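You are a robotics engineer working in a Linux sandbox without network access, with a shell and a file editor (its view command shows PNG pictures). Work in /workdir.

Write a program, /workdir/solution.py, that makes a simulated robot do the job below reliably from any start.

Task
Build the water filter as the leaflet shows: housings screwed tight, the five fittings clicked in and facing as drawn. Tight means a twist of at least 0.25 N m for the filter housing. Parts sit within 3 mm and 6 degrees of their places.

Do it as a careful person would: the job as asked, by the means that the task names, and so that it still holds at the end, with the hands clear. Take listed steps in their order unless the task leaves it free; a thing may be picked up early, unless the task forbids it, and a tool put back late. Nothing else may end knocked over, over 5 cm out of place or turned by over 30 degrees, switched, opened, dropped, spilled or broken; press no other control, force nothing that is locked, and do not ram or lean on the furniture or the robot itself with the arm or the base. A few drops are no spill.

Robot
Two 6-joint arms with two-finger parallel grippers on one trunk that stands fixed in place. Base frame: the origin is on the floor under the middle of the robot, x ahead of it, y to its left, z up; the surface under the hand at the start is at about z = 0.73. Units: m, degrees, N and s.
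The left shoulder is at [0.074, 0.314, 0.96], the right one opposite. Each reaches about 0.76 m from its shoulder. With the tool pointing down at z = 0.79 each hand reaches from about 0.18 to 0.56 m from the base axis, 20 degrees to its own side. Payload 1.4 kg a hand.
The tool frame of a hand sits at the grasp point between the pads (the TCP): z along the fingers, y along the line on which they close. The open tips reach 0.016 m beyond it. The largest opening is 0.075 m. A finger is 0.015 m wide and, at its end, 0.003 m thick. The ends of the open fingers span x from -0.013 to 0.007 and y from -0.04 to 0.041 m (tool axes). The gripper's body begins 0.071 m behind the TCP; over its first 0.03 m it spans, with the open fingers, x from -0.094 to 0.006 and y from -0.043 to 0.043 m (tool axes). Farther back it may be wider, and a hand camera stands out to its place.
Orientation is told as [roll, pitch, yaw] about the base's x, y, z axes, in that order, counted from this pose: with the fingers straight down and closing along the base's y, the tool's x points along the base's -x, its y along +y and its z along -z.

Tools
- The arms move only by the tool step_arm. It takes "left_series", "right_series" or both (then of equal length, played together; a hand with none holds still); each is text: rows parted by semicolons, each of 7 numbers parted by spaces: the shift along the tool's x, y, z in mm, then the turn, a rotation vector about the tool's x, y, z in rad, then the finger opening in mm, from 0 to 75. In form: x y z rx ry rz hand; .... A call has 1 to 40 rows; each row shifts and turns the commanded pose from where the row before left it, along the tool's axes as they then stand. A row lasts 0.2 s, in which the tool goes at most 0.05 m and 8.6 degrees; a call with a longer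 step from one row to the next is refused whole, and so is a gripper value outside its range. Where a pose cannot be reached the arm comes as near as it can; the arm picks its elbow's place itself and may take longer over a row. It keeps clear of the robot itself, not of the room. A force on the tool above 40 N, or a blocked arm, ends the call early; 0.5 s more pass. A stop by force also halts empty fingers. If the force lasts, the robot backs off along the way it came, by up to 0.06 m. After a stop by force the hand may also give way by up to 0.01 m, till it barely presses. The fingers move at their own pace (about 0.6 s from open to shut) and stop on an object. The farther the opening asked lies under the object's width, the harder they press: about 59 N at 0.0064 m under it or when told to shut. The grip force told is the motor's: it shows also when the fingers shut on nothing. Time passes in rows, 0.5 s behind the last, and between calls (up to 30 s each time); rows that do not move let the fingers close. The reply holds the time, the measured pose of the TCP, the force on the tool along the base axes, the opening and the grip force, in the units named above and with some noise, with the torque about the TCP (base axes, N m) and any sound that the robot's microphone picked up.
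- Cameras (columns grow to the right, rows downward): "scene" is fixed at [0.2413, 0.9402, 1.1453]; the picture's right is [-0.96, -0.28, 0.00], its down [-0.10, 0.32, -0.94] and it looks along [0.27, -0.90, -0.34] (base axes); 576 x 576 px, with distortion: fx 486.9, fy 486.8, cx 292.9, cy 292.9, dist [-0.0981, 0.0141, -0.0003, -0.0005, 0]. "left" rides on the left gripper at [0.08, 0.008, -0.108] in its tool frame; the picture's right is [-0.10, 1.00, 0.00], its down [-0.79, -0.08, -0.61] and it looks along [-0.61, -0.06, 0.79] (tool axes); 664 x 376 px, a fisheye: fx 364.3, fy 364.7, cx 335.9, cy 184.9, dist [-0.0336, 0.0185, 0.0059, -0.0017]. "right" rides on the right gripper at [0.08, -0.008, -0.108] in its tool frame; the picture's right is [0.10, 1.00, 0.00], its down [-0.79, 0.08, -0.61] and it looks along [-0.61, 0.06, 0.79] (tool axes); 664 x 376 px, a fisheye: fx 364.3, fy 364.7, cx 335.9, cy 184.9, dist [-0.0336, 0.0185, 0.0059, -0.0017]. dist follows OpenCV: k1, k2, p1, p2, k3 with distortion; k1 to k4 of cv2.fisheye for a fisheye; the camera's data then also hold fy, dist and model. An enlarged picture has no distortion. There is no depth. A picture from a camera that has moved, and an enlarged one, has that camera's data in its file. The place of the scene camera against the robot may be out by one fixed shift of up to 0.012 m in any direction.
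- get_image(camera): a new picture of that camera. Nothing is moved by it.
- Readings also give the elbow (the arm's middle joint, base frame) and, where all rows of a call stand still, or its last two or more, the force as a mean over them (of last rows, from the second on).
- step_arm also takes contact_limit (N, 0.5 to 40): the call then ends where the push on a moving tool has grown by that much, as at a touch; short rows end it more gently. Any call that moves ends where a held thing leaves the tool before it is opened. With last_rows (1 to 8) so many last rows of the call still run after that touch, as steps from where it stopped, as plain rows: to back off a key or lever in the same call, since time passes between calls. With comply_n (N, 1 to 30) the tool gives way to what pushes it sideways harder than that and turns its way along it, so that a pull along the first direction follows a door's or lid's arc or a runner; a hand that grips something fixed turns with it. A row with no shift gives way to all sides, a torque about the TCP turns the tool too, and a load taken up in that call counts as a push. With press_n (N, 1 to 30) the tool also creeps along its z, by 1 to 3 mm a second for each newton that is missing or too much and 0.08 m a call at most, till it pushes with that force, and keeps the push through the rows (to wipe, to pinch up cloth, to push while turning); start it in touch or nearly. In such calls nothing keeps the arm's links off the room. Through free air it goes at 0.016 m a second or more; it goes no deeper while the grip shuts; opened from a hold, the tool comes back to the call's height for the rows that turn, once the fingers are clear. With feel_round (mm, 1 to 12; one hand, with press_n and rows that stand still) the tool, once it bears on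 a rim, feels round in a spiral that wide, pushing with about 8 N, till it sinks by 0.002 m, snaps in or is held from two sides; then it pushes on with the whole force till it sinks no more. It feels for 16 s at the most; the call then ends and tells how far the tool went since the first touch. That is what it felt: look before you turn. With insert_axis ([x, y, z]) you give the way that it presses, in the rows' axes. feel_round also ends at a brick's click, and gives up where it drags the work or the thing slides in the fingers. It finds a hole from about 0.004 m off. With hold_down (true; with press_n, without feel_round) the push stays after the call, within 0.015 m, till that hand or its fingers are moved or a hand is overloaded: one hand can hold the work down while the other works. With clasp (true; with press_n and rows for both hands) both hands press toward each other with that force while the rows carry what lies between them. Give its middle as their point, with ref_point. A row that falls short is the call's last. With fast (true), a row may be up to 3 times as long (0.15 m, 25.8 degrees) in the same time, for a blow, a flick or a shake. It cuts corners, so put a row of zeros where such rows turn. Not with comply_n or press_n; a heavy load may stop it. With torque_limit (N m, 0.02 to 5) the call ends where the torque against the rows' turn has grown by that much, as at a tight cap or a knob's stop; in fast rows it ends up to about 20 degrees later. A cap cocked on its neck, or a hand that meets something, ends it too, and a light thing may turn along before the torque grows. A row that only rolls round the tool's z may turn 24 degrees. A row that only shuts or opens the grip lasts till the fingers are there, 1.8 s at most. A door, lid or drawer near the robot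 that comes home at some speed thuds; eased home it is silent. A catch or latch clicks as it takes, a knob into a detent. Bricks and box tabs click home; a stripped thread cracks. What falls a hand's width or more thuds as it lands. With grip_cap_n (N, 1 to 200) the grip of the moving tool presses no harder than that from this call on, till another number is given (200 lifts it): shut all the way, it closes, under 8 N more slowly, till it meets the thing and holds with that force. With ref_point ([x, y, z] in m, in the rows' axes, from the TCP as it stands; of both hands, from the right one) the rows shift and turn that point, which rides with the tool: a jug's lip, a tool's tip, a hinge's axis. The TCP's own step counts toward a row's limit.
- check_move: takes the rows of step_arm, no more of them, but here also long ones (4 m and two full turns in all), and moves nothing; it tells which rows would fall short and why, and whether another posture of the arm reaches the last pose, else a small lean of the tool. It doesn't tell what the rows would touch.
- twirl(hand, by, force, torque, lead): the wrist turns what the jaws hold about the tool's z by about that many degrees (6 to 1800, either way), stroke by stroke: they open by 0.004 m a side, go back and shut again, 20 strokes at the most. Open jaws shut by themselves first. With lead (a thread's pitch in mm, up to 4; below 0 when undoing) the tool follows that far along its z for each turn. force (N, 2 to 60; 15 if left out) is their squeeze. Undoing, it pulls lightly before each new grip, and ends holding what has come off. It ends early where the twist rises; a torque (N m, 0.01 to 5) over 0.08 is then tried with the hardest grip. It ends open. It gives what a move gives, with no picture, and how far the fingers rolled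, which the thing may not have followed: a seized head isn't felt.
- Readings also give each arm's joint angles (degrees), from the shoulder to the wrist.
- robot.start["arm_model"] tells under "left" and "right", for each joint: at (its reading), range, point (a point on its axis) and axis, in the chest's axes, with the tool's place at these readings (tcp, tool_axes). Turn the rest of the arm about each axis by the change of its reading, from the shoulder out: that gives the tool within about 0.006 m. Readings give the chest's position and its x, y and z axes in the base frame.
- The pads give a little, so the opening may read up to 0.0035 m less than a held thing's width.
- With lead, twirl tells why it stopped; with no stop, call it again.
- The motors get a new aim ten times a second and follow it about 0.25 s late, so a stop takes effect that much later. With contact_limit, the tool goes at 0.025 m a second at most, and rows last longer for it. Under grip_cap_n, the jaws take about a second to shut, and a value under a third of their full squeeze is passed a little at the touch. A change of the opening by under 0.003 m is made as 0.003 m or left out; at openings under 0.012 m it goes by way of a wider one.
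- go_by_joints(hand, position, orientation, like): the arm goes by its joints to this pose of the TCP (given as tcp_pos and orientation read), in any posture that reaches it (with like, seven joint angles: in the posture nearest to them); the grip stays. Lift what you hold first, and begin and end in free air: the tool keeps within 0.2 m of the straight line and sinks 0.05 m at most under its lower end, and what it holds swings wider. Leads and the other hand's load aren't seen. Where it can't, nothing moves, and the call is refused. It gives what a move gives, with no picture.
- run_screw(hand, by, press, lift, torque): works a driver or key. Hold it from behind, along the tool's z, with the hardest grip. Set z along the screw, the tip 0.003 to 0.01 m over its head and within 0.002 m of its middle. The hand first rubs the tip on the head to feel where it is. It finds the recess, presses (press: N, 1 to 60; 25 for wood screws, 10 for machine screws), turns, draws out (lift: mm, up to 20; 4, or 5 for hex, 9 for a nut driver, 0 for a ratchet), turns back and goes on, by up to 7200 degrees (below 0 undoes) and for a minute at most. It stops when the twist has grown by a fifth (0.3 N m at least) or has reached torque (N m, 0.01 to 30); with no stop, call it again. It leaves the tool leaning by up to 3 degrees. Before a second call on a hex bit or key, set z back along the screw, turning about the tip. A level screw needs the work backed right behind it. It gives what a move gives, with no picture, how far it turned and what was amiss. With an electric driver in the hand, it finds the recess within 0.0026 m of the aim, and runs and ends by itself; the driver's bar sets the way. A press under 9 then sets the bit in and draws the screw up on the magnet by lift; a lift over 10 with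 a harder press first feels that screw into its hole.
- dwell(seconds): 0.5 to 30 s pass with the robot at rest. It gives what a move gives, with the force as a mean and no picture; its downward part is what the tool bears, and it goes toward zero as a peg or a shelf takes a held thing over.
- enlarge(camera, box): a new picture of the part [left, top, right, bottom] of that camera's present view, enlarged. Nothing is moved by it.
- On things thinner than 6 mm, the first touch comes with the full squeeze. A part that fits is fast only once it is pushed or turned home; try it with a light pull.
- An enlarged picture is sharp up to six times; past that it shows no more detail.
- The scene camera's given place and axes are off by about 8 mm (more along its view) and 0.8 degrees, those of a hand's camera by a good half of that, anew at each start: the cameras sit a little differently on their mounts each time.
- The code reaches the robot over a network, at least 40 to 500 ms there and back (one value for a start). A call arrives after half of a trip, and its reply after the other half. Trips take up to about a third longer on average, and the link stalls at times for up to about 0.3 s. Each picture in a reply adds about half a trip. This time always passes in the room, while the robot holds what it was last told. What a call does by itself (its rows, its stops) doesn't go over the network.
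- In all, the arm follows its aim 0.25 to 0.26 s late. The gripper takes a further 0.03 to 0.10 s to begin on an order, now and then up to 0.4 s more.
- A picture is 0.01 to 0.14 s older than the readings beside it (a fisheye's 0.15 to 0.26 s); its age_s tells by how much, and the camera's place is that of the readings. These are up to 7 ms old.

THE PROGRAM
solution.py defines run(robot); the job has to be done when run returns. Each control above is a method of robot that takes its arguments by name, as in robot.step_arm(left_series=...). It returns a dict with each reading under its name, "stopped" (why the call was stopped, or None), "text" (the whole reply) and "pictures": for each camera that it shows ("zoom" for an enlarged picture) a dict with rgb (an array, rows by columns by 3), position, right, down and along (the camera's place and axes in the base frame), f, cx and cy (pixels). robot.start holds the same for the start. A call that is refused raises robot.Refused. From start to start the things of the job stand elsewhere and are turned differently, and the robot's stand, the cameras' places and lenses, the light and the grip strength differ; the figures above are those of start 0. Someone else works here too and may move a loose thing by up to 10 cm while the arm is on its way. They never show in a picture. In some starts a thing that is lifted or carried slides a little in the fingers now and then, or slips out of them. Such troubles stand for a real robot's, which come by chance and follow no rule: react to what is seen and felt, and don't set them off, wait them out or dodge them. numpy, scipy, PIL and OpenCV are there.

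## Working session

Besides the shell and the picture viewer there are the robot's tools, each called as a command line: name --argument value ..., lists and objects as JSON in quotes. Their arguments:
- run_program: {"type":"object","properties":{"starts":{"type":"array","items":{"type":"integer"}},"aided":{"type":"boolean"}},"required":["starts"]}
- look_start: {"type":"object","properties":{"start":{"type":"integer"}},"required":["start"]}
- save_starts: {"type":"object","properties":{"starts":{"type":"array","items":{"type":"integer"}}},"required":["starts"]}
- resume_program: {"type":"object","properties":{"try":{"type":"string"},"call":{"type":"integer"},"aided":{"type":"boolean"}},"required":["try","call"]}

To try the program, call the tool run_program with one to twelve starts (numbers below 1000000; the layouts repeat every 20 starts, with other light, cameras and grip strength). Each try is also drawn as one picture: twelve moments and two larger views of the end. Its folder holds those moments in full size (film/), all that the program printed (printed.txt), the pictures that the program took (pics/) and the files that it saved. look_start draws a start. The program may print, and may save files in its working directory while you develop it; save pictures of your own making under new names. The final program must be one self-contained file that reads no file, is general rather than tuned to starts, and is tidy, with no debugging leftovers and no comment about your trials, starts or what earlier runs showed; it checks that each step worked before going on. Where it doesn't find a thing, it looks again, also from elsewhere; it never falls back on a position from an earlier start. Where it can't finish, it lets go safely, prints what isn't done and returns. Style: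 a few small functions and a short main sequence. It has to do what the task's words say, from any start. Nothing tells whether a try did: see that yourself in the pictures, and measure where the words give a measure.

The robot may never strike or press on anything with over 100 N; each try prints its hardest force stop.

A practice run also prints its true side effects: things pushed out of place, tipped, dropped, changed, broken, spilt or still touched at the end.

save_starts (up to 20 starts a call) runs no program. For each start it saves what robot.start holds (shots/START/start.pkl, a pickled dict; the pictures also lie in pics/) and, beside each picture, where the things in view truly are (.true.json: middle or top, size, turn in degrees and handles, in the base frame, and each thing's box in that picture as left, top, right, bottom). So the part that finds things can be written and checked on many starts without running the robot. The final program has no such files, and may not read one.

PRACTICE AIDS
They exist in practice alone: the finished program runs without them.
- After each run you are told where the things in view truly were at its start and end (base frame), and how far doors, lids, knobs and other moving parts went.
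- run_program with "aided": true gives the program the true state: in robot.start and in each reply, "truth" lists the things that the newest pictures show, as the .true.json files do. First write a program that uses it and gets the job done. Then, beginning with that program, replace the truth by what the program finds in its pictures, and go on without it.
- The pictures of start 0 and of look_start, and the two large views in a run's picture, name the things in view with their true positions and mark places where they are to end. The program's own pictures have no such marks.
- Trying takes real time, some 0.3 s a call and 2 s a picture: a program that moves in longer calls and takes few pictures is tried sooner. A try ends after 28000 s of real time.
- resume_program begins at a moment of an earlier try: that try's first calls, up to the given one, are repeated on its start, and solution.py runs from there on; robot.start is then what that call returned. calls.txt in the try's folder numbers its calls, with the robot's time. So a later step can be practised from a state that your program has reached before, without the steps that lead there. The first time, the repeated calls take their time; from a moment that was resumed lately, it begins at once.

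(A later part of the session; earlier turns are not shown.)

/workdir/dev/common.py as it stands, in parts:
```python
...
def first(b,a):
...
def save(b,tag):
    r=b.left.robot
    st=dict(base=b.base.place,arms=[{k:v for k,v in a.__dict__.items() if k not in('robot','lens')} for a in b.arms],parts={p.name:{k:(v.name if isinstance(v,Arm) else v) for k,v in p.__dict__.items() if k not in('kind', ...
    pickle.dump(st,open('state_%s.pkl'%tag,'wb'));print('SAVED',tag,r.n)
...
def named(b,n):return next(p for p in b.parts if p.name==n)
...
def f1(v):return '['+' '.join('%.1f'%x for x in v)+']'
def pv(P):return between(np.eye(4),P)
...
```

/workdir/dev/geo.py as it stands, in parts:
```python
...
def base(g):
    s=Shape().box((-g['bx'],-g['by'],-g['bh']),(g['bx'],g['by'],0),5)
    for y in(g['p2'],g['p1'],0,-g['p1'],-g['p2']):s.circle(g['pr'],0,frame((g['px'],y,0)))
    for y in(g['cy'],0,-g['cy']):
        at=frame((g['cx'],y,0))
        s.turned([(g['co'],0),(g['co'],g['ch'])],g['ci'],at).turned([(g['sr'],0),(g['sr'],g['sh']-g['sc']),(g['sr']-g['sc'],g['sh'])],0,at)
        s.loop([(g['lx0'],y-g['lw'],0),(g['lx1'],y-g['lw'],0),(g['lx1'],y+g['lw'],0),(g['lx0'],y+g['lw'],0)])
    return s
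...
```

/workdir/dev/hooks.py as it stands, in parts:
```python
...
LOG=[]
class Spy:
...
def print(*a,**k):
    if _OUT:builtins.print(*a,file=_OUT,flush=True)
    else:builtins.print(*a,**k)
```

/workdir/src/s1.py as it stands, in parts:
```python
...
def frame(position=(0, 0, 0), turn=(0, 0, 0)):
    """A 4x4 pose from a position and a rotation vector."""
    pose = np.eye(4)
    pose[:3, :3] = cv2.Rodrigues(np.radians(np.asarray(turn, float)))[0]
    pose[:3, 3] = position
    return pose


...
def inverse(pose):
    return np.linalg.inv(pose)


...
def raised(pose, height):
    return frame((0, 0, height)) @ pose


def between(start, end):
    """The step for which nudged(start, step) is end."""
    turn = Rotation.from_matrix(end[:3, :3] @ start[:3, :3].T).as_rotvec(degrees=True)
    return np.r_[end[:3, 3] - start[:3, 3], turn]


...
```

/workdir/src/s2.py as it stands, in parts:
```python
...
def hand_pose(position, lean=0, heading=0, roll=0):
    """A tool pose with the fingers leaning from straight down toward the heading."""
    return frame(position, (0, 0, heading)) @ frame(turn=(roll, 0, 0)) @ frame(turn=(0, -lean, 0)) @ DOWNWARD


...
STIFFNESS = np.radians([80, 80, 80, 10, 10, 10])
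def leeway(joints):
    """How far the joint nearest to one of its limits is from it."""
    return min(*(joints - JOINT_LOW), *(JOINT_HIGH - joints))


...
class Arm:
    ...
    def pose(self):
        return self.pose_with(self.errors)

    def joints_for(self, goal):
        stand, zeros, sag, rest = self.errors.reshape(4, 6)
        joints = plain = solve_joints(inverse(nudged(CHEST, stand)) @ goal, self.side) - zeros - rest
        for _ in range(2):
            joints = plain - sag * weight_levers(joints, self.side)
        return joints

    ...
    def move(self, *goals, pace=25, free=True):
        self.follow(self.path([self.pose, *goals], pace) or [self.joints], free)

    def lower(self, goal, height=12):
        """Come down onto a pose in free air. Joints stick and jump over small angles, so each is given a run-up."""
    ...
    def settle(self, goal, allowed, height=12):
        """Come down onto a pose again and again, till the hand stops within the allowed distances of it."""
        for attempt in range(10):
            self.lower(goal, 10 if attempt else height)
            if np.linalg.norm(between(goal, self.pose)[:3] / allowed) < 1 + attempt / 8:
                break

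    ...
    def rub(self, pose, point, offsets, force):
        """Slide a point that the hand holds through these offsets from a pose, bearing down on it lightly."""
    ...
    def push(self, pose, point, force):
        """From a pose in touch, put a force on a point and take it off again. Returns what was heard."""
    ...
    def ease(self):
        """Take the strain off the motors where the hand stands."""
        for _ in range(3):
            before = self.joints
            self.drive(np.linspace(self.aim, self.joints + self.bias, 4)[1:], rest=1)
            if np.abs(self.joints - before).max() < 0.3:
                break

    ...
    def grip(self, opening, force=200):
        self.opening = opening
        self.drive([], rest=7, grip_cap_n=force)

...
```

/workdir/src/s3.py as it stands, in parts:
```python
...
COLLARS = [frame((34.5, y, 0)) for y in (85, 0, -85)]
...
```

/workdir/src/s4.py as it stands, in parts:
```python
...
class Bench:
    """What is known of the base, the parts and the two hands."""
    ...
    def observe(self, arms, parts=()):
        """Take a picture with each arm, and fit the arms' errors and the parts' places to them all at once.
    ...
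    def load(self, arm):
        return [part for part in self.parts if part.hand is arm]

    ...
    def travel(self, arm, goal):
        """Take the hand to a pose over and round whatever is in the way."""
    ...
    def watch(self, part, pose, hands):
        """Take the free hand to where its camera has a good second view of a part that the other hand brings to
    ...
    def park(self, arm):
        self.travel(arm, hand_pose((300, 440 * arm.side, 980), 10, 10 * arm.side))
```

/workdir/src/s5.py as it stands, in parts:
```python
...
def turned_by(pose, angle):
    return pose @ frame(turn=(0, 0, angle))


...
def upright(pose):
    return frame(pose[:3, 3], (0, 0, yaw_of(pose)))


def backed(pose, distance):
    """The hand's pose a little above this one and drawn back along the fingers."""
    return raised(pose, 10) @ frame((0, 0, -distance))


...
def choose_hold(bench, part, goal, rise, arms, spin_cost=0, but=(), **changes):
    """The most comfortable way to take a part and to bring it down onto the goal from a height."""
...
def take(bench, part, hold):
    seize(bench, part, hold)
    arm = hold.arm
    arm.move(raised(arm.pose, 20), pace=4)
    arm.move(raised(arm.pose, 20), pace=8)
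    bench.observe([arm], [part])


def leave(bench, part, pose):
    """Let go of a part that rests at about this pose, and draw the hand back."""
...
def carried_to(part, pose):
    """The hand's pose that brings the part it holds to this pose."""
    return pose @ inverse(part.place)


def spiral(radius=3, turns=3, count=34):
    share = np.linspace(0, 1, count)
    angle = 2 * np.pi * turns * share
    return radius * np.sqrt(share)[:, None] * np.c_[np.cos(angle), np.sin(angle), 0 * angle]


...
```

```bash
cd /workdir && cat src/s5.py dev/e17.py dev/common.py dev/trace.py dev/hooks.py dev/mk.sh dev/o.sh
```

```text
# ---------------------------------------------------------------- taking and leaving


def turned_by(pose, angle):
    return pose @ frame(turn=(0, 0, angle))


def yaw_of(pose):
    return np.degrees(np.arctan2(-pose[0, 1], pose[1, 1]))


def upright(pose):
    return frame(pose[:3, 3], (0, 0, yaw_of(pose)))


def backed(pose, distance):
    """The hand's pose a little above this one and drawn back along the fingers."""
    return raised(pose, 10) @ frame((0, 0, -distance))


@dataclass
class Hold:
    """A way to take a part, and how far round from its socket's axes the part is then set down."""
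    arm: Arm
    grasp: np.ndarray
    spin: float
    mark: float


def choose_hold(bench, part, goal, rise, arms, spin_cost=0, but=(), **changes):
    """The most comfortable way to take a part and to bring it down onto the goal from a height."""
    kind, start, holds = replace(part.kind, **changes), upright(part.pose), [Hold(None, None, 0, -np.inf)]
    cloud, width = bench.surroundings([part, *but], [start, goal]), min(OPEN, kind.width + 16)
    for arm, lean in itertools.product(arms, kind.leans):
        def grasp(heading):
            return frame(turn=(0, 0, heading)) @ hand_pose(kind.grip, lean)
        takes = {heading: bench.comfort(arm, [start @ grasp(heading), backed(start @ grasp(heading), 40)], cloud, width)
                 for heading in kind.headings}
        if max(takes.values()) > -np.inf:
            sets = {heading: bench.comfort(arm, [raised(goal, z) @ grasp(heading) for z in {0, rise / 2, rise}], cloud, width)
                    for heading in (HEADINGS if spin_cost < np.inf else kind.headings)}
            holds += [Hold(arm, grasp(first), last - first, takes[first] + sets[last] - (spin_cost if last != first else 0))
                      for first, last in itertools.product(takes, sets)]
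    return max(holds, key=lambda hold: hold.mark)


def seize(bench, part, hold):
    """Shut the hand on a part."""
    arm, kind = hold.arm, part.kind
    arm.opening = min(OPEN, kind.width + (13 if kind is RING else 20))
    bench.travel(arm, backed(upright(part.pose) @ hold.grasp, 45))
    bench.observe([arm], [part])
    arm.settle(upright(part.pose) @ hold.grasp, (2, 2, 1 if kind is RING else 2), 10)
    arm.grip(0, kind.squeeze)
    arm.drive([], 3)
    part.pass_to(arm, (2, .7, 2, 3, 3, 3) if kind is RING else HELD)
    if kind is not RING:
        part.place[1, 3] = inverse(hold.grasp)[1, 3]


def take(bench, part, hold):
    seize(bench, part, hold)
    arm = hold.arm
    arm.move(raised(arm.pose, 20), pace=4)
    arm.move(raised(arm.pose, 20), pace=8)
    bench.observe([arm], [part])


def leave(bench, part, pose):
    """Let go of a part that rests at about this pose, and draw the hand back."""
    arm = part.hand
    arm.ease()
    part.pass_to(None, SEATED)
    part.place = pose
    arm.grip(min(OPEN, part.kind.width + 14))
    arm.move(raised(arm.pose, 10), backed(arm.pose, 45), pace=8)
    bench.observe([arm], [part])


def carried_to(part, pose):
    """The hand's pose that brings the part it holds to this pose."""
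    return pose @ inverse(part.place)


def spiral(radius=3, turns=3, count=34):
    share = np.linspace(0, 1, count)
    angle = 2 * np.pi * turns * share
    return radius * np.sqrt(share)[:, None] * np.c_[np.cos(angle), np.sin(angle), 0 * angle]


def enter(bench, part, mouth, eyes=(), marks=()):
    """Bring a held part down into its socket, which it meets at the pose mouth, by sliding it round on the rim."""
    arm = part.hand
    for _ in range(6):
        arm.lower(carried_to(part, raised(mouth, 8)), 10)
        bench.observe([arm, *eyes], [part, *marks])
        arm.settle(carried_to(part, raised(mouth, 2.5)), (1.3, 1.3, 2), 8)
        for offsets in (spiral()[:8], spiral()[7:20], spiral()[19:]):
            arm.rub(carried_to(part, raised(mouth, -2)), mouth[:3, 3], offsets, 2.5)
            if part.pose[2, 3] < mouth[2, 3] - 3:
                return arm.ease()
        arm.ease()
        arm.move(raised(arm.pose, 10), pace=4)
    raise Trouble(f"the {part.name} does not go in")


def bring(bench, part, goal, marks=(), watched=True):
    """Carry a held part to the mouth of its socket and start it into it. Returns the arms that see it."""
    arm, mouth = part.hand, raised(goal, part.kind.mouth - part.kind.seat)
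    hands = [carried_to(part, raised(mouth, z)) for z in (8, 25)] + [carried_to(part, goal)]
    eyes = bench.watch(part, raised(mouth, 8), hands + [backed(hands[-1], 45)]) if watched else []
    bench.travel(arm, carried_to(part, raised(mouth, 22)))
    bench.observe([arm, *eyes], [part, *marks])
    enter(bench, part, mouth, eyes, marks)
    return [arm, *eyes]


def fit_fitting(bench, part):
    goal = bench.base.pose @ part.socket
    hold = choose_hold(bench, part, goal, 35, bench.arms, spin_cost=15)
    take(bench, part, hold)
    arms = bring(bench, part, turned_by(goal, hold.spin))
    if hold.spin:
        hold.arm.push(carried_to(part, turned_by(raised(goal, 2), hold.spin)), goal[:3, 3], (0, 0, -3))
        leave(bench, part, turned_by(raised(goal, 2), hold.spin))
        bench.park(hold.arm)
        hold = choose_hold(bench, part, goal, 0, bench.arms, spin_cost=np.inf)
        seize(bench, part, hold)
        hold.arm.move(carried_to(part, raised(goal, 3)), pace=12, free=False)
        arms = [hold.arm]
    arm = part.hand
    for force in (8, 24, 28, 32, 36):
        heard = arm.push(carried_to(part, raised(goal, 2)), goal[:3, 3], (0, 0, -force))
        if heard:
            break
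    bench.observe(arms, [part])
    leave(bench, part, goal)
def run(robot):
    robot=Spy(robot)
    try:
        b=Bench(robot);load(b,'023_start7/state_cap2.pkl');l,a=b.arms
        b.park(l);first(b,a)
        for g in(hand_pose((420,-40,900),10,20),hand_pose((450,0,850),45,25)):b.travel(a,g);b.observe([a])
        part=named(b,'housing2');part.socket=COLLARS[1];S0=b.base.pose@part.socket
        nb=[named(b,n) for n in('sediment','resin')];under=[named(b,n) for n in('carbon','cap1','ring1')]
        h=choose_hold(b,part,raised(S0,5),125,[a],but=under);take(b,part,h);S=turned_by(S0,h.spin)
        at=lambda z:carried_to(part,raised(S,z))
        eyes=b.watch(part,raised(S,22),[at(22),at(70),at(135),at(5),backed(at(5),45)]);print('  eye',f1(pv(l.pose)))
        b.travel(a,at(132));b.observe([a,*eyes],[part,*under[:2],*nb])
        a.settle(at(112),(1.5,1.5,3),16);a.move(at(40),pace=5);b.observe([a,*eyes],[part,*nb])
        enter(b,part,raised(S,13.5),eyes,nb)
        a.push(at(5),S[:3,3],(0,0,-4));save(b,'in');b.observe([a,*eyes],[part,*nb])
        leave(b,part,upright(part.pose));b.park(l);save(b,'left')
    except Exception:print(traceback.format_exc())
    pickle.dump(LOG,open('log.pkl','wb'))
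import os
def first(b,a):
    a.jump(hand_pose((370,55+a.side*60,950),0,-a.side*15))
    print('mount %.2f'%a.find_mount(),between(CAMERA_MOUNT[a.name],a.mount))
    p=a.picture();BP=b.base.pose;blk=[(gripper(75),a.pose,2)];E=p.visible(BASE.shape,BP,blk)
    steps=grid((0,1),(0,1),(0,1),(9,.7),(9,.7),(6,2))
    sc=edge_scores(p,E[::3],np.array([inverse(p.pose@frame(turn=s[3:]))@BP for s in steps]),3)
    want=between(p.pose,p.pose@frame(turn=steps[sc.argmax()][3:]))
    S=slopes_of(lambda e:[a.pose_with(e)@a.mount],a.errors)[0];x=a.doubt@S.T@np.linalg.solve(S@a.doubt@S.T,want)
    print('first %.2f'%share_of(b.match([a],[p],[b.base],(14,12,10,8,6,4,3,2,2),np.r_[x,np.zeros(6)])))
def known(b):
    b.base.place=frame((532.5,55,775));P=b.parts
    for i,y in enumerate((267,345,423)):P.append(Part('ring%d'%i,RING,COLLARS[i],frame((395,y,753))))
    for i,(n,y) in enumerate((('sediment',345),('carbon',425),('resin',265))):P.append(Part(n,CARTRIDGE,COLLARS[i],frame((595,y,745))))
    for i,y in enumerate((265,345,425)):P.append(Part('cap%d'%i,CAP,COLLARS[i],frame((495,y,745))))
    for i,y in enumerate((-155,-240,-325)):P.append(Part('housing%d'%i,HOUSING,COLLARS[i],frame((595,y,745))))
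    P.append(Part('brace',BRACE,COLLARS[1],frame((380,55,745))))
    for n,k,i,x,y in(('gauge',GAUGE,1,385,-265),('drain',DRAIN,2,385,-140),('valve',VALVE,3,385,-200),('elbow',ELBOW,0,385,-330),('tap',TAP,4,478,-175)):P.append(Part(n,k,PORTS[i],frame((x,y,761))))
def save(b,tag):
    r=b.left.robot
    st=dict(base=b.base.place,arms=[{k:v for k,v in a.__dict__.items() if k not in('robot','lens')} for a in b.arms],parts={p.name:{k:(v.name if isinstance(v,Arm) else v) for k,v in p.__dict__.items() if k not in('kind','shape')} for p in b.parts},n=r.n)
    pickle.dump(st,open('state_%s.pkl'%tag,'wb'));print('SAVED',tag,r.n)
def load(b,path):
    st=pickle.load(open('/workdir/runs/'+path,'rb'));known(b);b.base.place=st['base'];b.left.robot.n=st['n']
    for a,d in zip(b.arms,st['arms']):a.__dict__.update(d)
    for p in b.parts:
        if p.kind.mouth!=14 or path[:3]!='023':p.__dict__.update(st['parts'][p.name])
        if p.hand:p.hand=getattr(b,p.hand)
def named(b,n):return next(p for p in b.parts if p.name==n)
TN={'tap':'spout','rin':'ring','sed':'sediment','car':'carbon','res':'resin','cap':'cap','hou':'housing','bra':'brace','gau':'gauge','dra':'drain','elb':'elbow','val':'valve'}
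def tr(b,part):return truth(b.left.robot,'sealing' if part.kind is RING else TN[part.name[:3]],part.pose[:3,3])
def f1(v):return '['+' '.join('%.1f'%x for x in v)+']'
def pv(P):return between(np.eye(4),P)
def see(b,arms,parts,tag):
    A=[a.pose for a in arms];Q=[p.place for p in parts];pics=b.observe(arms,parts)
    print('  %s base %.2f'%(tag,b.base.share),*[f1(between(P,a.pose)[:3]) for P,a in zip(A,arms)],*['| %s %.2f d%s at%s %s'%(p.name,p.share,f1(between(q,p.place)[:3]),f1(pv(p.pose)),tr(b,p)) for p,q in list(zip(parts,Q))[:1]],*['%.2f'%p.share for p in parts[1:]],'w%.1f'%arms[0].width)
    for a,pic in zip(arms,pics):snap(a.robot,pic,(parts[0].name if parts else '')+'_'+tag+'_'+a.name[0],[(pic.visible(p.shape,p.pose,b.blockers(p)),p.pose) for p in[b.base,*parts]])
def hand_for(part,P,head):
    H=inverse(part.place);z=np.degrees(np.arctan2(-H[0,1],H[1,1]))
    return P@frame(turn=(0,0,head-z))@H
def _wrap():
    obs=Bench.observe
    def observe(b,arms,parts=(),**k):
        A=[a.pose for a in arms];Q=[p.place for p in parts];pics=obs(b,arms,parts,**k);tag=sys._getframe(1).f_code.co_name
        print(' %d %s b%.2f'%(arms[0].robot.n,tag,b.base.share),*[f1(between(P,a.pose)[:3]) for P,a in zip(A,arms)],*['%s %.2f d%s at%s %s'%(p.name,p.share,f1(between(q,p.place)[:3]),f1(pv(p.pose)),tr(b,p)) for p,q in list(zip(parts,Q))[:1]],*['%.2f'%p.share for p in parts[1:]],'w%.1f'%arms[0].width)
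        for a,pic in zip(arms,pics):snap(a.robot,pic,(parts[0].name if parts else '')+'_'+tag+'_'+a.name[0],[(p.edges_in(pic,b.blockers(p,a)),p.pose) for p in[b.base,*parts]])
        return pics
    Bench.observe=observe
    mv=Arm.move
    def move(a,*g,**k):
        mv(a,*g,**k)
        if k.get('free')==False:print('    ~',a.robot.n,sys._getframe(1).f_code.co_name,'off',f1(between(g[-1],a.pose)),'F',a.reply[a.name+'_ft_force'])
    Arm.move=move
    rb=Arm.rub
    def rub(a,P,*g):
        rb(a,P,*g);print('    rub',a.robot.n,f1(between(P,a.pose)))
    Arm.rub=rub
    pu=Arm.push
    def push(a,P,pt,F):
        h=pu(a,P,pt,F);print('    push',a.robot.n,F[2],f1(between(P,a.pose)),h);return h
    Arm.push=push
    global choose_hold
    ch=choose_hold
    def choose_hold(b,part,*a,**k):
        h=ch(b,part,*a,**k)
        if h.arm:print('HOLD',part.name,h.arm.name,'lean %.0f head %.0f spin %.0f mark %.1f'%(np.degrees(np.arccos(-h.grasp[2,2])),yaw_of(h.grasp),h.spin,h.mark))
        return h
import sys
_wrap()
# ---- development hooks
import os,pickle,time,base64,zlib,traceback
np.set_printoptions(precision=2,suppress=True,linewidth=220)
LOG=[]
class Spy:
    def __init__(s,robot):s.r=robot;s.start=dict(robot.start,pictures=robot.start.get('pictures') or pickle.load(open('/workdir/shots/7/start.pkl','rb'))['pictures']);s.Refused=robot.Refused;s.n=0;s.last=robot.start;s.truth=robot.start.get('truth')
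    def __getattr__(s,k):
        f=getattr(s.r,k)
        def g(**a):
            r=f(**a);s.n+=1;s.last=r
            if r.get('truth'):s.truth=r['truth']
            extra={k2:v for k2,v in r.items() if k2 not in('pictures','truth','text','stopped','clock','taken') and not k2.startswith(('left_','right_','chest','left joints','right joints')) }
            if extra or r.get('stopped'):print('  #',s.n,(r.get('stopped') or '')[:70],extra.get('heard',''),[v[:90] for k,v in r.items() if 'out of reach' in k])
            LOG.append(dict(n=s.n,call=k,args=a,r={k2:v for k2,v in r.items() if k2 not in('pictures','text')}))
            return r
        return g
def truth(robot,name,near):
    c=[t for t in robot.truth or[] if name in t['name']]
    if not c:return None
    t=min(c,key=lambda t:np.linalg.norm(np.array(t['centre'])*1000-near))
    return 'T%d,%d,%d/%s/%s'%(*(np.array(t['centre'])*1000).round(),t.get('yaw'),t.get('tilt'))
def snap(robot,picture,tag,sets=()):
    im=cv2.resize(np.ascontiguousarray(picture.data['rgb']),None,fx=2,fy=2,interpolation=cv2.INTER_CUBIC)
    cols=[(255,0,255),(0,255,255),(255,255,0),(255,0,0),(0,255,0)]
    for i,(e,pose) in enumerate(sets):
        for u in picture.project(carry(inverse(picture.pose)@pose,e[:,:3])):cv2.circle(im,tuple(np.round(((u+.5)*2-.5)*16).astype(int).tolist()),12,cols[i%5],-1,cv2.LINE_AA,4)
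    cv2.imwrite('v%04d_%s.jpg'%(robot.n,tag.replace(' ','_')),im[::-1,::-1,::-1],[1,88])

import builtins
_OUT=open('out.txt','w') if not os.path.exists('solution.py') or not os.path.exists('src') else None
def print(*a,**k):
    if _OUT:builtins.print(*a,file=_OUT,flush=True)
    else:builtins.print(*a,**k)
#!/bin/bash
cd /workdir; cat src/s[1-9].py dev/hooks.py dev/common.py dev/trace.py "$@" > solution.py; OMP_NUM_THREADS=1 python3 -c "import solution"
#!/bin/bash
d=${1:-$(ls -d /workdir/runs/* | tail -1)}; echo $d
grep -v '^[ ^~]*$' $d/out.txt | cut -c1-${2:-200} | sed 's/-0\.0\b/0/g; s/\b0\.0\b/0/g; s/\.0\//\//g'
```

```bash
cd /workdir; cat dev/steps.py; cat dev/off.py dev/sub.py dev/crop.py; dev/o.sh "" 200
```

```text
def pick(b,a,part,lean,head,roll=0):
    k=part.kind
    def gp():return frame(part.pose[:3,3],(0,0,head))@hand_pose(k.grip,lean,0,roll)
    a.opening=min(75,k.width+(13 if k is RING else 30))
    b.travel(a,frame(carry(frame(turn=(0,0,head)),(-20,0,50)))@gp());b.observe([a],[part])
    a.settle(gp(),(2.5,2,1 if k is RING else 3),40)
    a.grip(0,k.squeeze);a.drive([],3)
    part.pass_to(a,(2,.7,2,3,3,3) if k is RING else HELD)
    if k is not RING:part.place[1,3]=0
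    a.move(raised(a.pose,35),pace=8);see(b,[a],[part],'lifted')
def release(b,a,part):
    k=part.kind;a.ease();part.pass_to(None,SEATED);a.grip(min(75,k.width+12))
    a.move(raised(a.pose,45),pace=8);part.place=raised(b.base.pose@part.socket,k.seat);see(b,[a],[part],'placed');save(b,part.name)
def place_ring(b,a,part,head):
    S=b.base.pose@part.socket@frame(turn=(0,0,head));m=13.5
    at=lambda x,y,z,t:hand_for(part,S@frame((x,y-22.85,z),(t,0,0))@frame((0,23.7,0)),0)
    b.travel(a,at(0,-7,m+18,20))
    for t in range(5):
        b.observe([a],[part]);a.settle(at(0,-7,m-6,20),(1,2.5,1.5),22)
        a.move(at(0,9,m-6,20),pace=3,free=False)
        p=-carry(inverse(part.place),(3.8,0,18.2))[2]
        a.move(at(0,9,m-.5+p-47.4*np.sin(np.radians(8)),9),pace=3,free=False);b.observe([a],[part]);o=pv(inverse(S)@part.pose);print('  level',f1(o[:4]),'%.2f p%.1f'%(part.share,p))
        if o[1]>.2 and abs(o[0])<1.8:break
        a.move(at(0,-3,m+8,12),at(0,-7,m+18,20),pace=6)
    release(b,a,part)
def place(b,a,part,head,under=(),eyes=()):
    k=part.kind
    S=b.base.pose@part.socket
    def at(z):return hand_for(part,frame(np.r_[carry(under[0].pose,(0,0,100))[:2] if under else S[:2,3],S[2,3]+z]),head)
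    b.travel(a,frame((-40*(not under),0,0))@at(k.mouth+22));b.observe([a,*eyes],[part,*under])
    a.lower(at(k.mouth+8),14)
    for t in range(8):
        b.observe([a,*eyes],[part,*under]);a.settle(at(k.mouth+3),(.8,.8,2))
        a.move(raised(a.pose,-9),pace=2.5,free=False);Q=part.pose;print('  try',f1(between(at(k.mouth),a.pose)[:3]),a.reply[a.name+'_ft_force'])
        if Q[2,3]<S[2,3]+k.mouth-3:break
        a.move(at(k.mouth+8),pace=4)
    a.move(at(k.seat-3),pace=3,free=False);print('  down',f1(between(at(k.seat),a.pose)[:3]),a.reply[a.name+'_ft_force'])
    release(b,a,part)
def watch(b,a,part,P,hands):
    """choose a viewpoint from which part at pose P shows best"""
    cloud=b.cloud([],hands);pic=Picture(b.lens[a.name],None);res=[]
    blk=[(p.shape,p.pose,1) for p in[b.base,*b.parts] if p is not part and not p.hand]+[(gripper(60),hands[-1],2)]
    target=carry(P,(0,0,30))
    for lean,head,dist,yaw in itertools.product((15,30),range(-80,81,20),(230,280,330),(0,)):
        H=hand_pose((0,0,0),lean,head);H=frame(target-carry(H@a.mount,(0,0,dist)))@H
        if leeway(a.joints_for(H))<15:continue
        room=b.room(H,cloud,75)
        if room<35:continue
        pic.pose=H@a.mount;bl=blk+[(gripper(75),H,2)]
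        res.append((len(pic.visible(part.shape,P,bl))*len(pic.visible(BASE.shape,b.base.pose,bl+[(part.shape,P,1)]))**.5/dist**2,lean,head,dist,room,H))
    r=max(res,key=lambda r:r[0]);print('  watch',r[1:5],len(res));a.opening=75;b.travel(a,r[-1])
import sys;sys.path.insert(0,'/workdir')
from solution import *
class Fake:
    start=pickle.load(open('/workdir/shots/0/start.pkl','rb'));n=0
def bench(done=0):
    b=Bench(Fake());known(b)
    for a in b.arms:a.errors=ERROR_MEAN.copy()
    for p in b.parts[:done]:p.place=raised(b.base.pose@p.socket,p.kind.seat)
    return b
def sub(f,a,b):
    f='/workdir/'+f;s=open(f).read();assert s.count(a)==1,(f,a,s.count(a));open(f,'w').write(s.replace(a,b))
def cut(f,a,b,new):
    f='/workdir/'+f;s=open(f).read();i=s.index(a);j=s.index(b,i+1) if b else len(s);open(f,'w').write(s[:i]+new+s[j:])
import sys,cv2,numpy as np
# crop.py cols x0 y0 x1 y1 scale files
c=int(sys.argv[1]);x0,y0,x1,y1=map(int,sys.argv[2:6]);s=float(sys.argv[6]);ims=[]
for f in sys.argv[7:]:
    im=cv2.resize(cv2.imread(f)[y0:y1,x0:x1],None,fx=s,fy=s,interpolation=cv2.INTER_AREA if s<1 else cv2.INTER_CUBIC);cv2.putText(im,f[5:8]+f[f.rindex('/'):][:26],(2,12),0,.4,(255,0,255),1);ims.append(im)
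while len(ims)%c:ims.append(0*ims[0])
cv2.imwrite('/tmp/m.png',np.vstack([np.hstack(ims[i:i+c]) for i in range(0,len(ims),c)]))
/workdir/runs/033_start7
mount 0.87 [ 1.8   0.05  1.71  0.28  0.37 -0.13]
first 0.87
 227 run b0.98 [0 -1.6 0.5] w75.1
 229 run b0.87 [-0.3 1.6 0.6] w75.1
HOLD housing2 right lean 55 head 10 spin 0 mark -6.0
 231 seize b0.79 [-1.0 1.2 -0.9] housing2 0.74 d[0.5 1.9 0.1] at[595.5 -323.1 745.1 -0.1 0.2 1.1] T595,-325,811/-90/0 w75.1
 238 take b1.00 [0.8 -1.1 0.9] housing2 0.99 d[0.7 0 0.9] at[585.9 -323.3 774.7 -0.3 2.3 1.0] T587,-324,841/-90/2 w54.4
  eye [490.8 201.7 840.3 71.9 124.0 -25.8]
 242 run b0.96 [0 0 0] [0.2 0.3 0] housing2 0.97 d[0 0 -0.3] at[562.6 52.0 912.1 0.1 -0.1 0.3] T560,52,979/-90/1 0.97 0.62 0.98 0.96 w54.4
 252 run b0.86 [-0.5 0 0] [0.1 0.1 0.2] housing2 0.91 d[-0.1 0 -1.1] at[566.6 54.8 817.5 0.3 -0.8 -0.2] T566,54,883/-91/1 0.88 0.93 w54.4
 255 enter b0.88 [0.6 -1.2 -0.1] [0.1 0 0.1] housing2 0.91 d[0 0 -0.2] at[567.8 52.8 796.0 -0.2 0.2 0.1] T568,53,862/-91/1 0.89 0.95 w54.4
    rub 258 [-0.3 -0.1 0.5 -0.2 0.1 0]
    rub 259 [-0.4 -0.3 0.4 -0.1 -0.4 -0.1]
    rub 260 [-0.1 -0.2 0.6 -0.1 0 -0.1]
 265 enter b0.83 [0.7 -0.7 0.1] [0.1 0 0.1] housing2 0.94 d[-0.2 0.3 0.4] at[567.1 55.6 796.6 0.2 -0.5 -0.1] T567,55,863/-90/0 0.84 0.95 w54.4
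    rub 268 [-0.2 -0.3 0.5 0 0 0.2]
    rub 269 [-0.1 -0.6 0.1 0 -0.4 0.2]
    rub 270 [0.1 -0.1 0.7 -0.1 0.4 -0.3]
 275 enter b0.74 [-1.0 1.3 -0.2] [0 0 0.1] housing2 0.92 d[-0.5 0.1 0.5] at[569.2 55.4 797.6 0.4 -1.3 -0.2] T568,55,864/-90/1 0.79 0.91 w54.1
    rub 282 [-1.0 0.3 0.5 0.1 -0.3 -0.2]
    rub 283 [-0.9 0.1 0.5 0.2 -0.3 0.1]
    rub 284 [-1.6 1.3 0.4 0.3 -0.1 0]
 289 enter b0.93 [1.8 -0.7 1.0] [0.9 0.9 0.8] housing2 0.94 d[0.8 0 -0.3] at[565.3 54.3 796.2 -0.2 -0.1 -0.1] T565,54,862/-84/1 0.85 0.91 w54.1
    rub 293 [-0.5 -0.1 1.2 0 0.3 0]
    rub 294 [-0.5 -0.4 0.8 0.1 0.1 -0.1]
    rub 295 [-0.5 0.1 1.5 0.2 0.4 -0.4]
 301 enter b0.91 [-0.3 1.1 0.5] [0 0 0] housing2 0.93 d[-0.7 0.2 1.0] at[568.4 53.2 797.2 0.3 -1.0 0] T568,53,863/-84/1 0.91 0.88 w53.7
    rub 309 [-1.6 0.1 0.4 0 -0.1 0.3]
    rub 310 [-1.6 0.2 0.6 0 0 0.1]
    rub 311 [-0.5 0 0.6 -0.1 0.7 -0.2]
 316 enter b0.73 [1.2 -1.1 -0.1] [0 0 0.1] housing2 0.96 d[-0.4 0.1 0.6] at[568.5 54.6 798.1 0.2 -1.1 -0.1] T568,54,864/-83/1 0.80 0.93 w53.7
    rub 318 [-0.6 -0.7 0.7 0 -0.2 0.2]
    rub 319 [-0.4 -0.6 -0.1 0 0 0]
    rub 320 [-0.8 0 0.7 -0.1 0.9 -0.6]
Traceback (most recent call last):
  File "solution.py", line 1115, in run
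    enter(b,part,raised(S,13.5),eyes,nb)
  File "solution.py", line 966, in enter
    raise Trouble(f"the {part.name} does not go in")
<run_path>.Trouble: the housing2 does not go in
```

View /workdir/start0/pics/000_scene.png

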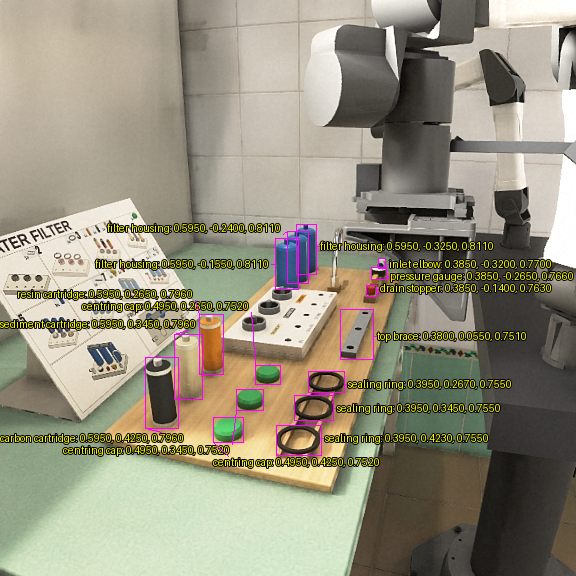

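```bash
cd /workdir && cat > dev/e18.py <<'E'
def work(a,axis):
    """torque about the axis by virtual work, friction included"""
    P=a.pose;d=(a.joints_for(axis@frame(turn=(0,0,-.5))@inverse(axis)@P)-a.joints_for(axis@frame(turn=(0,0,.5))@inverse(axis)@P))
    return (a.lead*STIFFNESS*d).sum(),(a.friction*STIFFNESS*abs(d)).sum()
def run(robot):
    robot=Spy(robot)
    try:
        b=Bench(robot);load(b,'023_start7/state_cap2.pkl');l,a=b.arms
        b.park(l);first(b,a)
        for g in(hand_pose((420,-40,900),10,20),hand_pose((450,0,850),45,25)):b.travel(a,g);b.observe([a])
        part=named(b,'housing2');part.socket=COLLARS[1];S0=b.base.pose@part.socket
        nb=[named(b,n) for n in('sediment','resin')];under=[named(b,n) for n in('carbon','cap1','ring1')]
        h=choose_hold(b,part,raised(S0,5),125,[a],but=under);take(b,part,h);S=turned_by(S0,h.spin)
        at=lambda z,t=0:carried_to(part,turned_by(raised(S,z),t))
        eyes=b.watch(part,raised(S,22),[at(22),at(70),at(135),at(5),backed(at(5),45)]+[raised(at(5,t),45) for t in(-50,-20,20,50)]);print('  eye',f1(pv(l.pose)))
        b.travel(a,at(132));b.observe([a,*eyes],[part,*under[:2],*nb])
        a.settle(at(112),(1.5,1.5,3),16);a.move(at(40),pace=5);b.observe([a,*eyes],[part,*nb])
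        a.lower(at(21.5),10);b.observe([a,*eyes],[part,*nb]);a.settle(at(17),(1.3,1.3,2),8)
        a.rub(at(11.5),S[:3,3],spiral()[:12],2.5);b.observe([a,*eyes],[part,*nb])
        a.push(at(11),S[:3,3],(0,0,-6))
        a.move(at(9,-15),at(9,-30),pace=20,free=False);print(work(a,S));a.ease();b.observe([a,*eyes],[part,*nb])
        leave(b,part,upright(part.pose));save(b,'left')
        z=part.pose[2,3]-775
        hand=lambda t:raised(S0,z)@frame(turn=(0,0,t))@hand_pose((-3,0,103),42)
        print([(t,round(leeway(a.joints_for(hand(t))))) for t in range(-70,91,20)])
        a.opening=68;b.travel(a,backed(hand(65),20));a.move(hand(65),pace=8)
        for k in range(12):
            a.grip(0,12);out=[]
            for t in range(65,-35,-25):
                a.move(*[raised(hand(u),-2) for u in np.linspace(t,t-25,4)[1:]],pace=45,free=False)
                out.append('%.2f/%.2f lag%.1f M%s'%(*work(a,S0),between(hand(t-25),a.pose)[5],a.reply['right_moment'][2]))
            print('stroke',k,*out,'w%.1f'%a.width)
            a.ease();a.grip(66);a.move(*[hand(u) for u in np.linspace(-35,65,13)[1:]],pace=45)
            b.observe([l],[part]);z=part.pose[2,3]-775
    except Exception:print(traceback.format_exc())
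    pickle.dump(LOG,open('log.pkl','wb'))
E
dev/mk.sh dev/e18.py
```

```text
(no output)
```

resume_program --try "023_start7" --call 219 --aided true

```text
start 7: the program ran to its end; ended at 923 s after 182 calls; force stops 0; side effects: none; picture: runs/034_start7/film.png
truly, at the start (base frame, m): sealing ring middle [0.395, 0.267, 0.755], turned -90.0 degrees; sediment cartridge middle [0.595, 0.345, 0.796], turned -90.0 degrees; centring cap middle [0.495, 0.265, 0.752], turned -90.0 degrees; sealing ring middle [0.395, 0.345, 0.755], turned -90.0 degrees; carbon cartridge middle [0.595, 0.425, 0.796], turned -90.0 degrees; centring cap middle [0.495, 0.345, 0.752], turned -90.0 degrees; sealing ring middle [0.395, 0.423, 0.755], turned -90.0 degrees; resin cartridge middle [0.595, 0.265, 0.796], turned -90.0 degrees; centring cap middle [0.495, 0.425, 0.752], turned -90.0 degrees; top brace middle [0.38, 0.055, 0.751], turned -90.0 degrees; filter housing middle [0.595, -0.155, 0.811], turned -90.0 degrees; filter housing middle [0.595, -0.24, 0.811], turned -90.0 degrees; filter housing middle [0.595, -0.325, 0.811], turned -90.0 degrees; inlet elbow middle [0.385, -0.32, 0.77], turned -90.0 degrees; pressure gauge middle [0.385, -0.265, 0.766], turned -90.0 degrees; drain stopper middle [0.385, -0.14, 0.763], turned -90.0 degrees
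truly, at the end (base frame, m): sealing ring middle [0.561, 0.14, 0.777], turned -111.0 degrees; sediment cartridge middle [0.561, 0.139, 0.826], turned -107.0 degrees; centring cap middle [0.561, 0.138, 0.874], turned -107.0 degrees; sealing ring middle [0.561, 0.055, 0.777], turned -118.0 degrees; sealing ring middle [0.563, -0.03, 0.777], turned -122.0 degrees; resin cartridge middle [0.562, -0.031, 0.826], turned -121.0 degrees; centring cap middle [0.563, -0.031, 0.874], turned -121.0 degrees; top brace middle [0.38, 0.055, 0.751], turned -90.0 degrees; filter housing middle [0.595, -0.155, 0.811], turned -90.0 degrees; filter housing middle [0.595, -0.24, 0.811], turned -90.0 degrees; filter housing middle [0.561, 0.054, 0.848], turned -167.0 degrees; inlet elbow middle [0.385, -0.321, 0.77], turned -90.0 degrees; pressure gauge middle [0.385, -0.265, 0.766], turned -90.0 degrees; drain stopper middle [0.385, -0.14, 0.763], turned -90.0 degrees; valve knob middle [0.385, -0.2, 0.766], turned -90.0 degrees; swan-neck spout middle [0.479, -0.206, 0.825], turned -91.0 degrees
```

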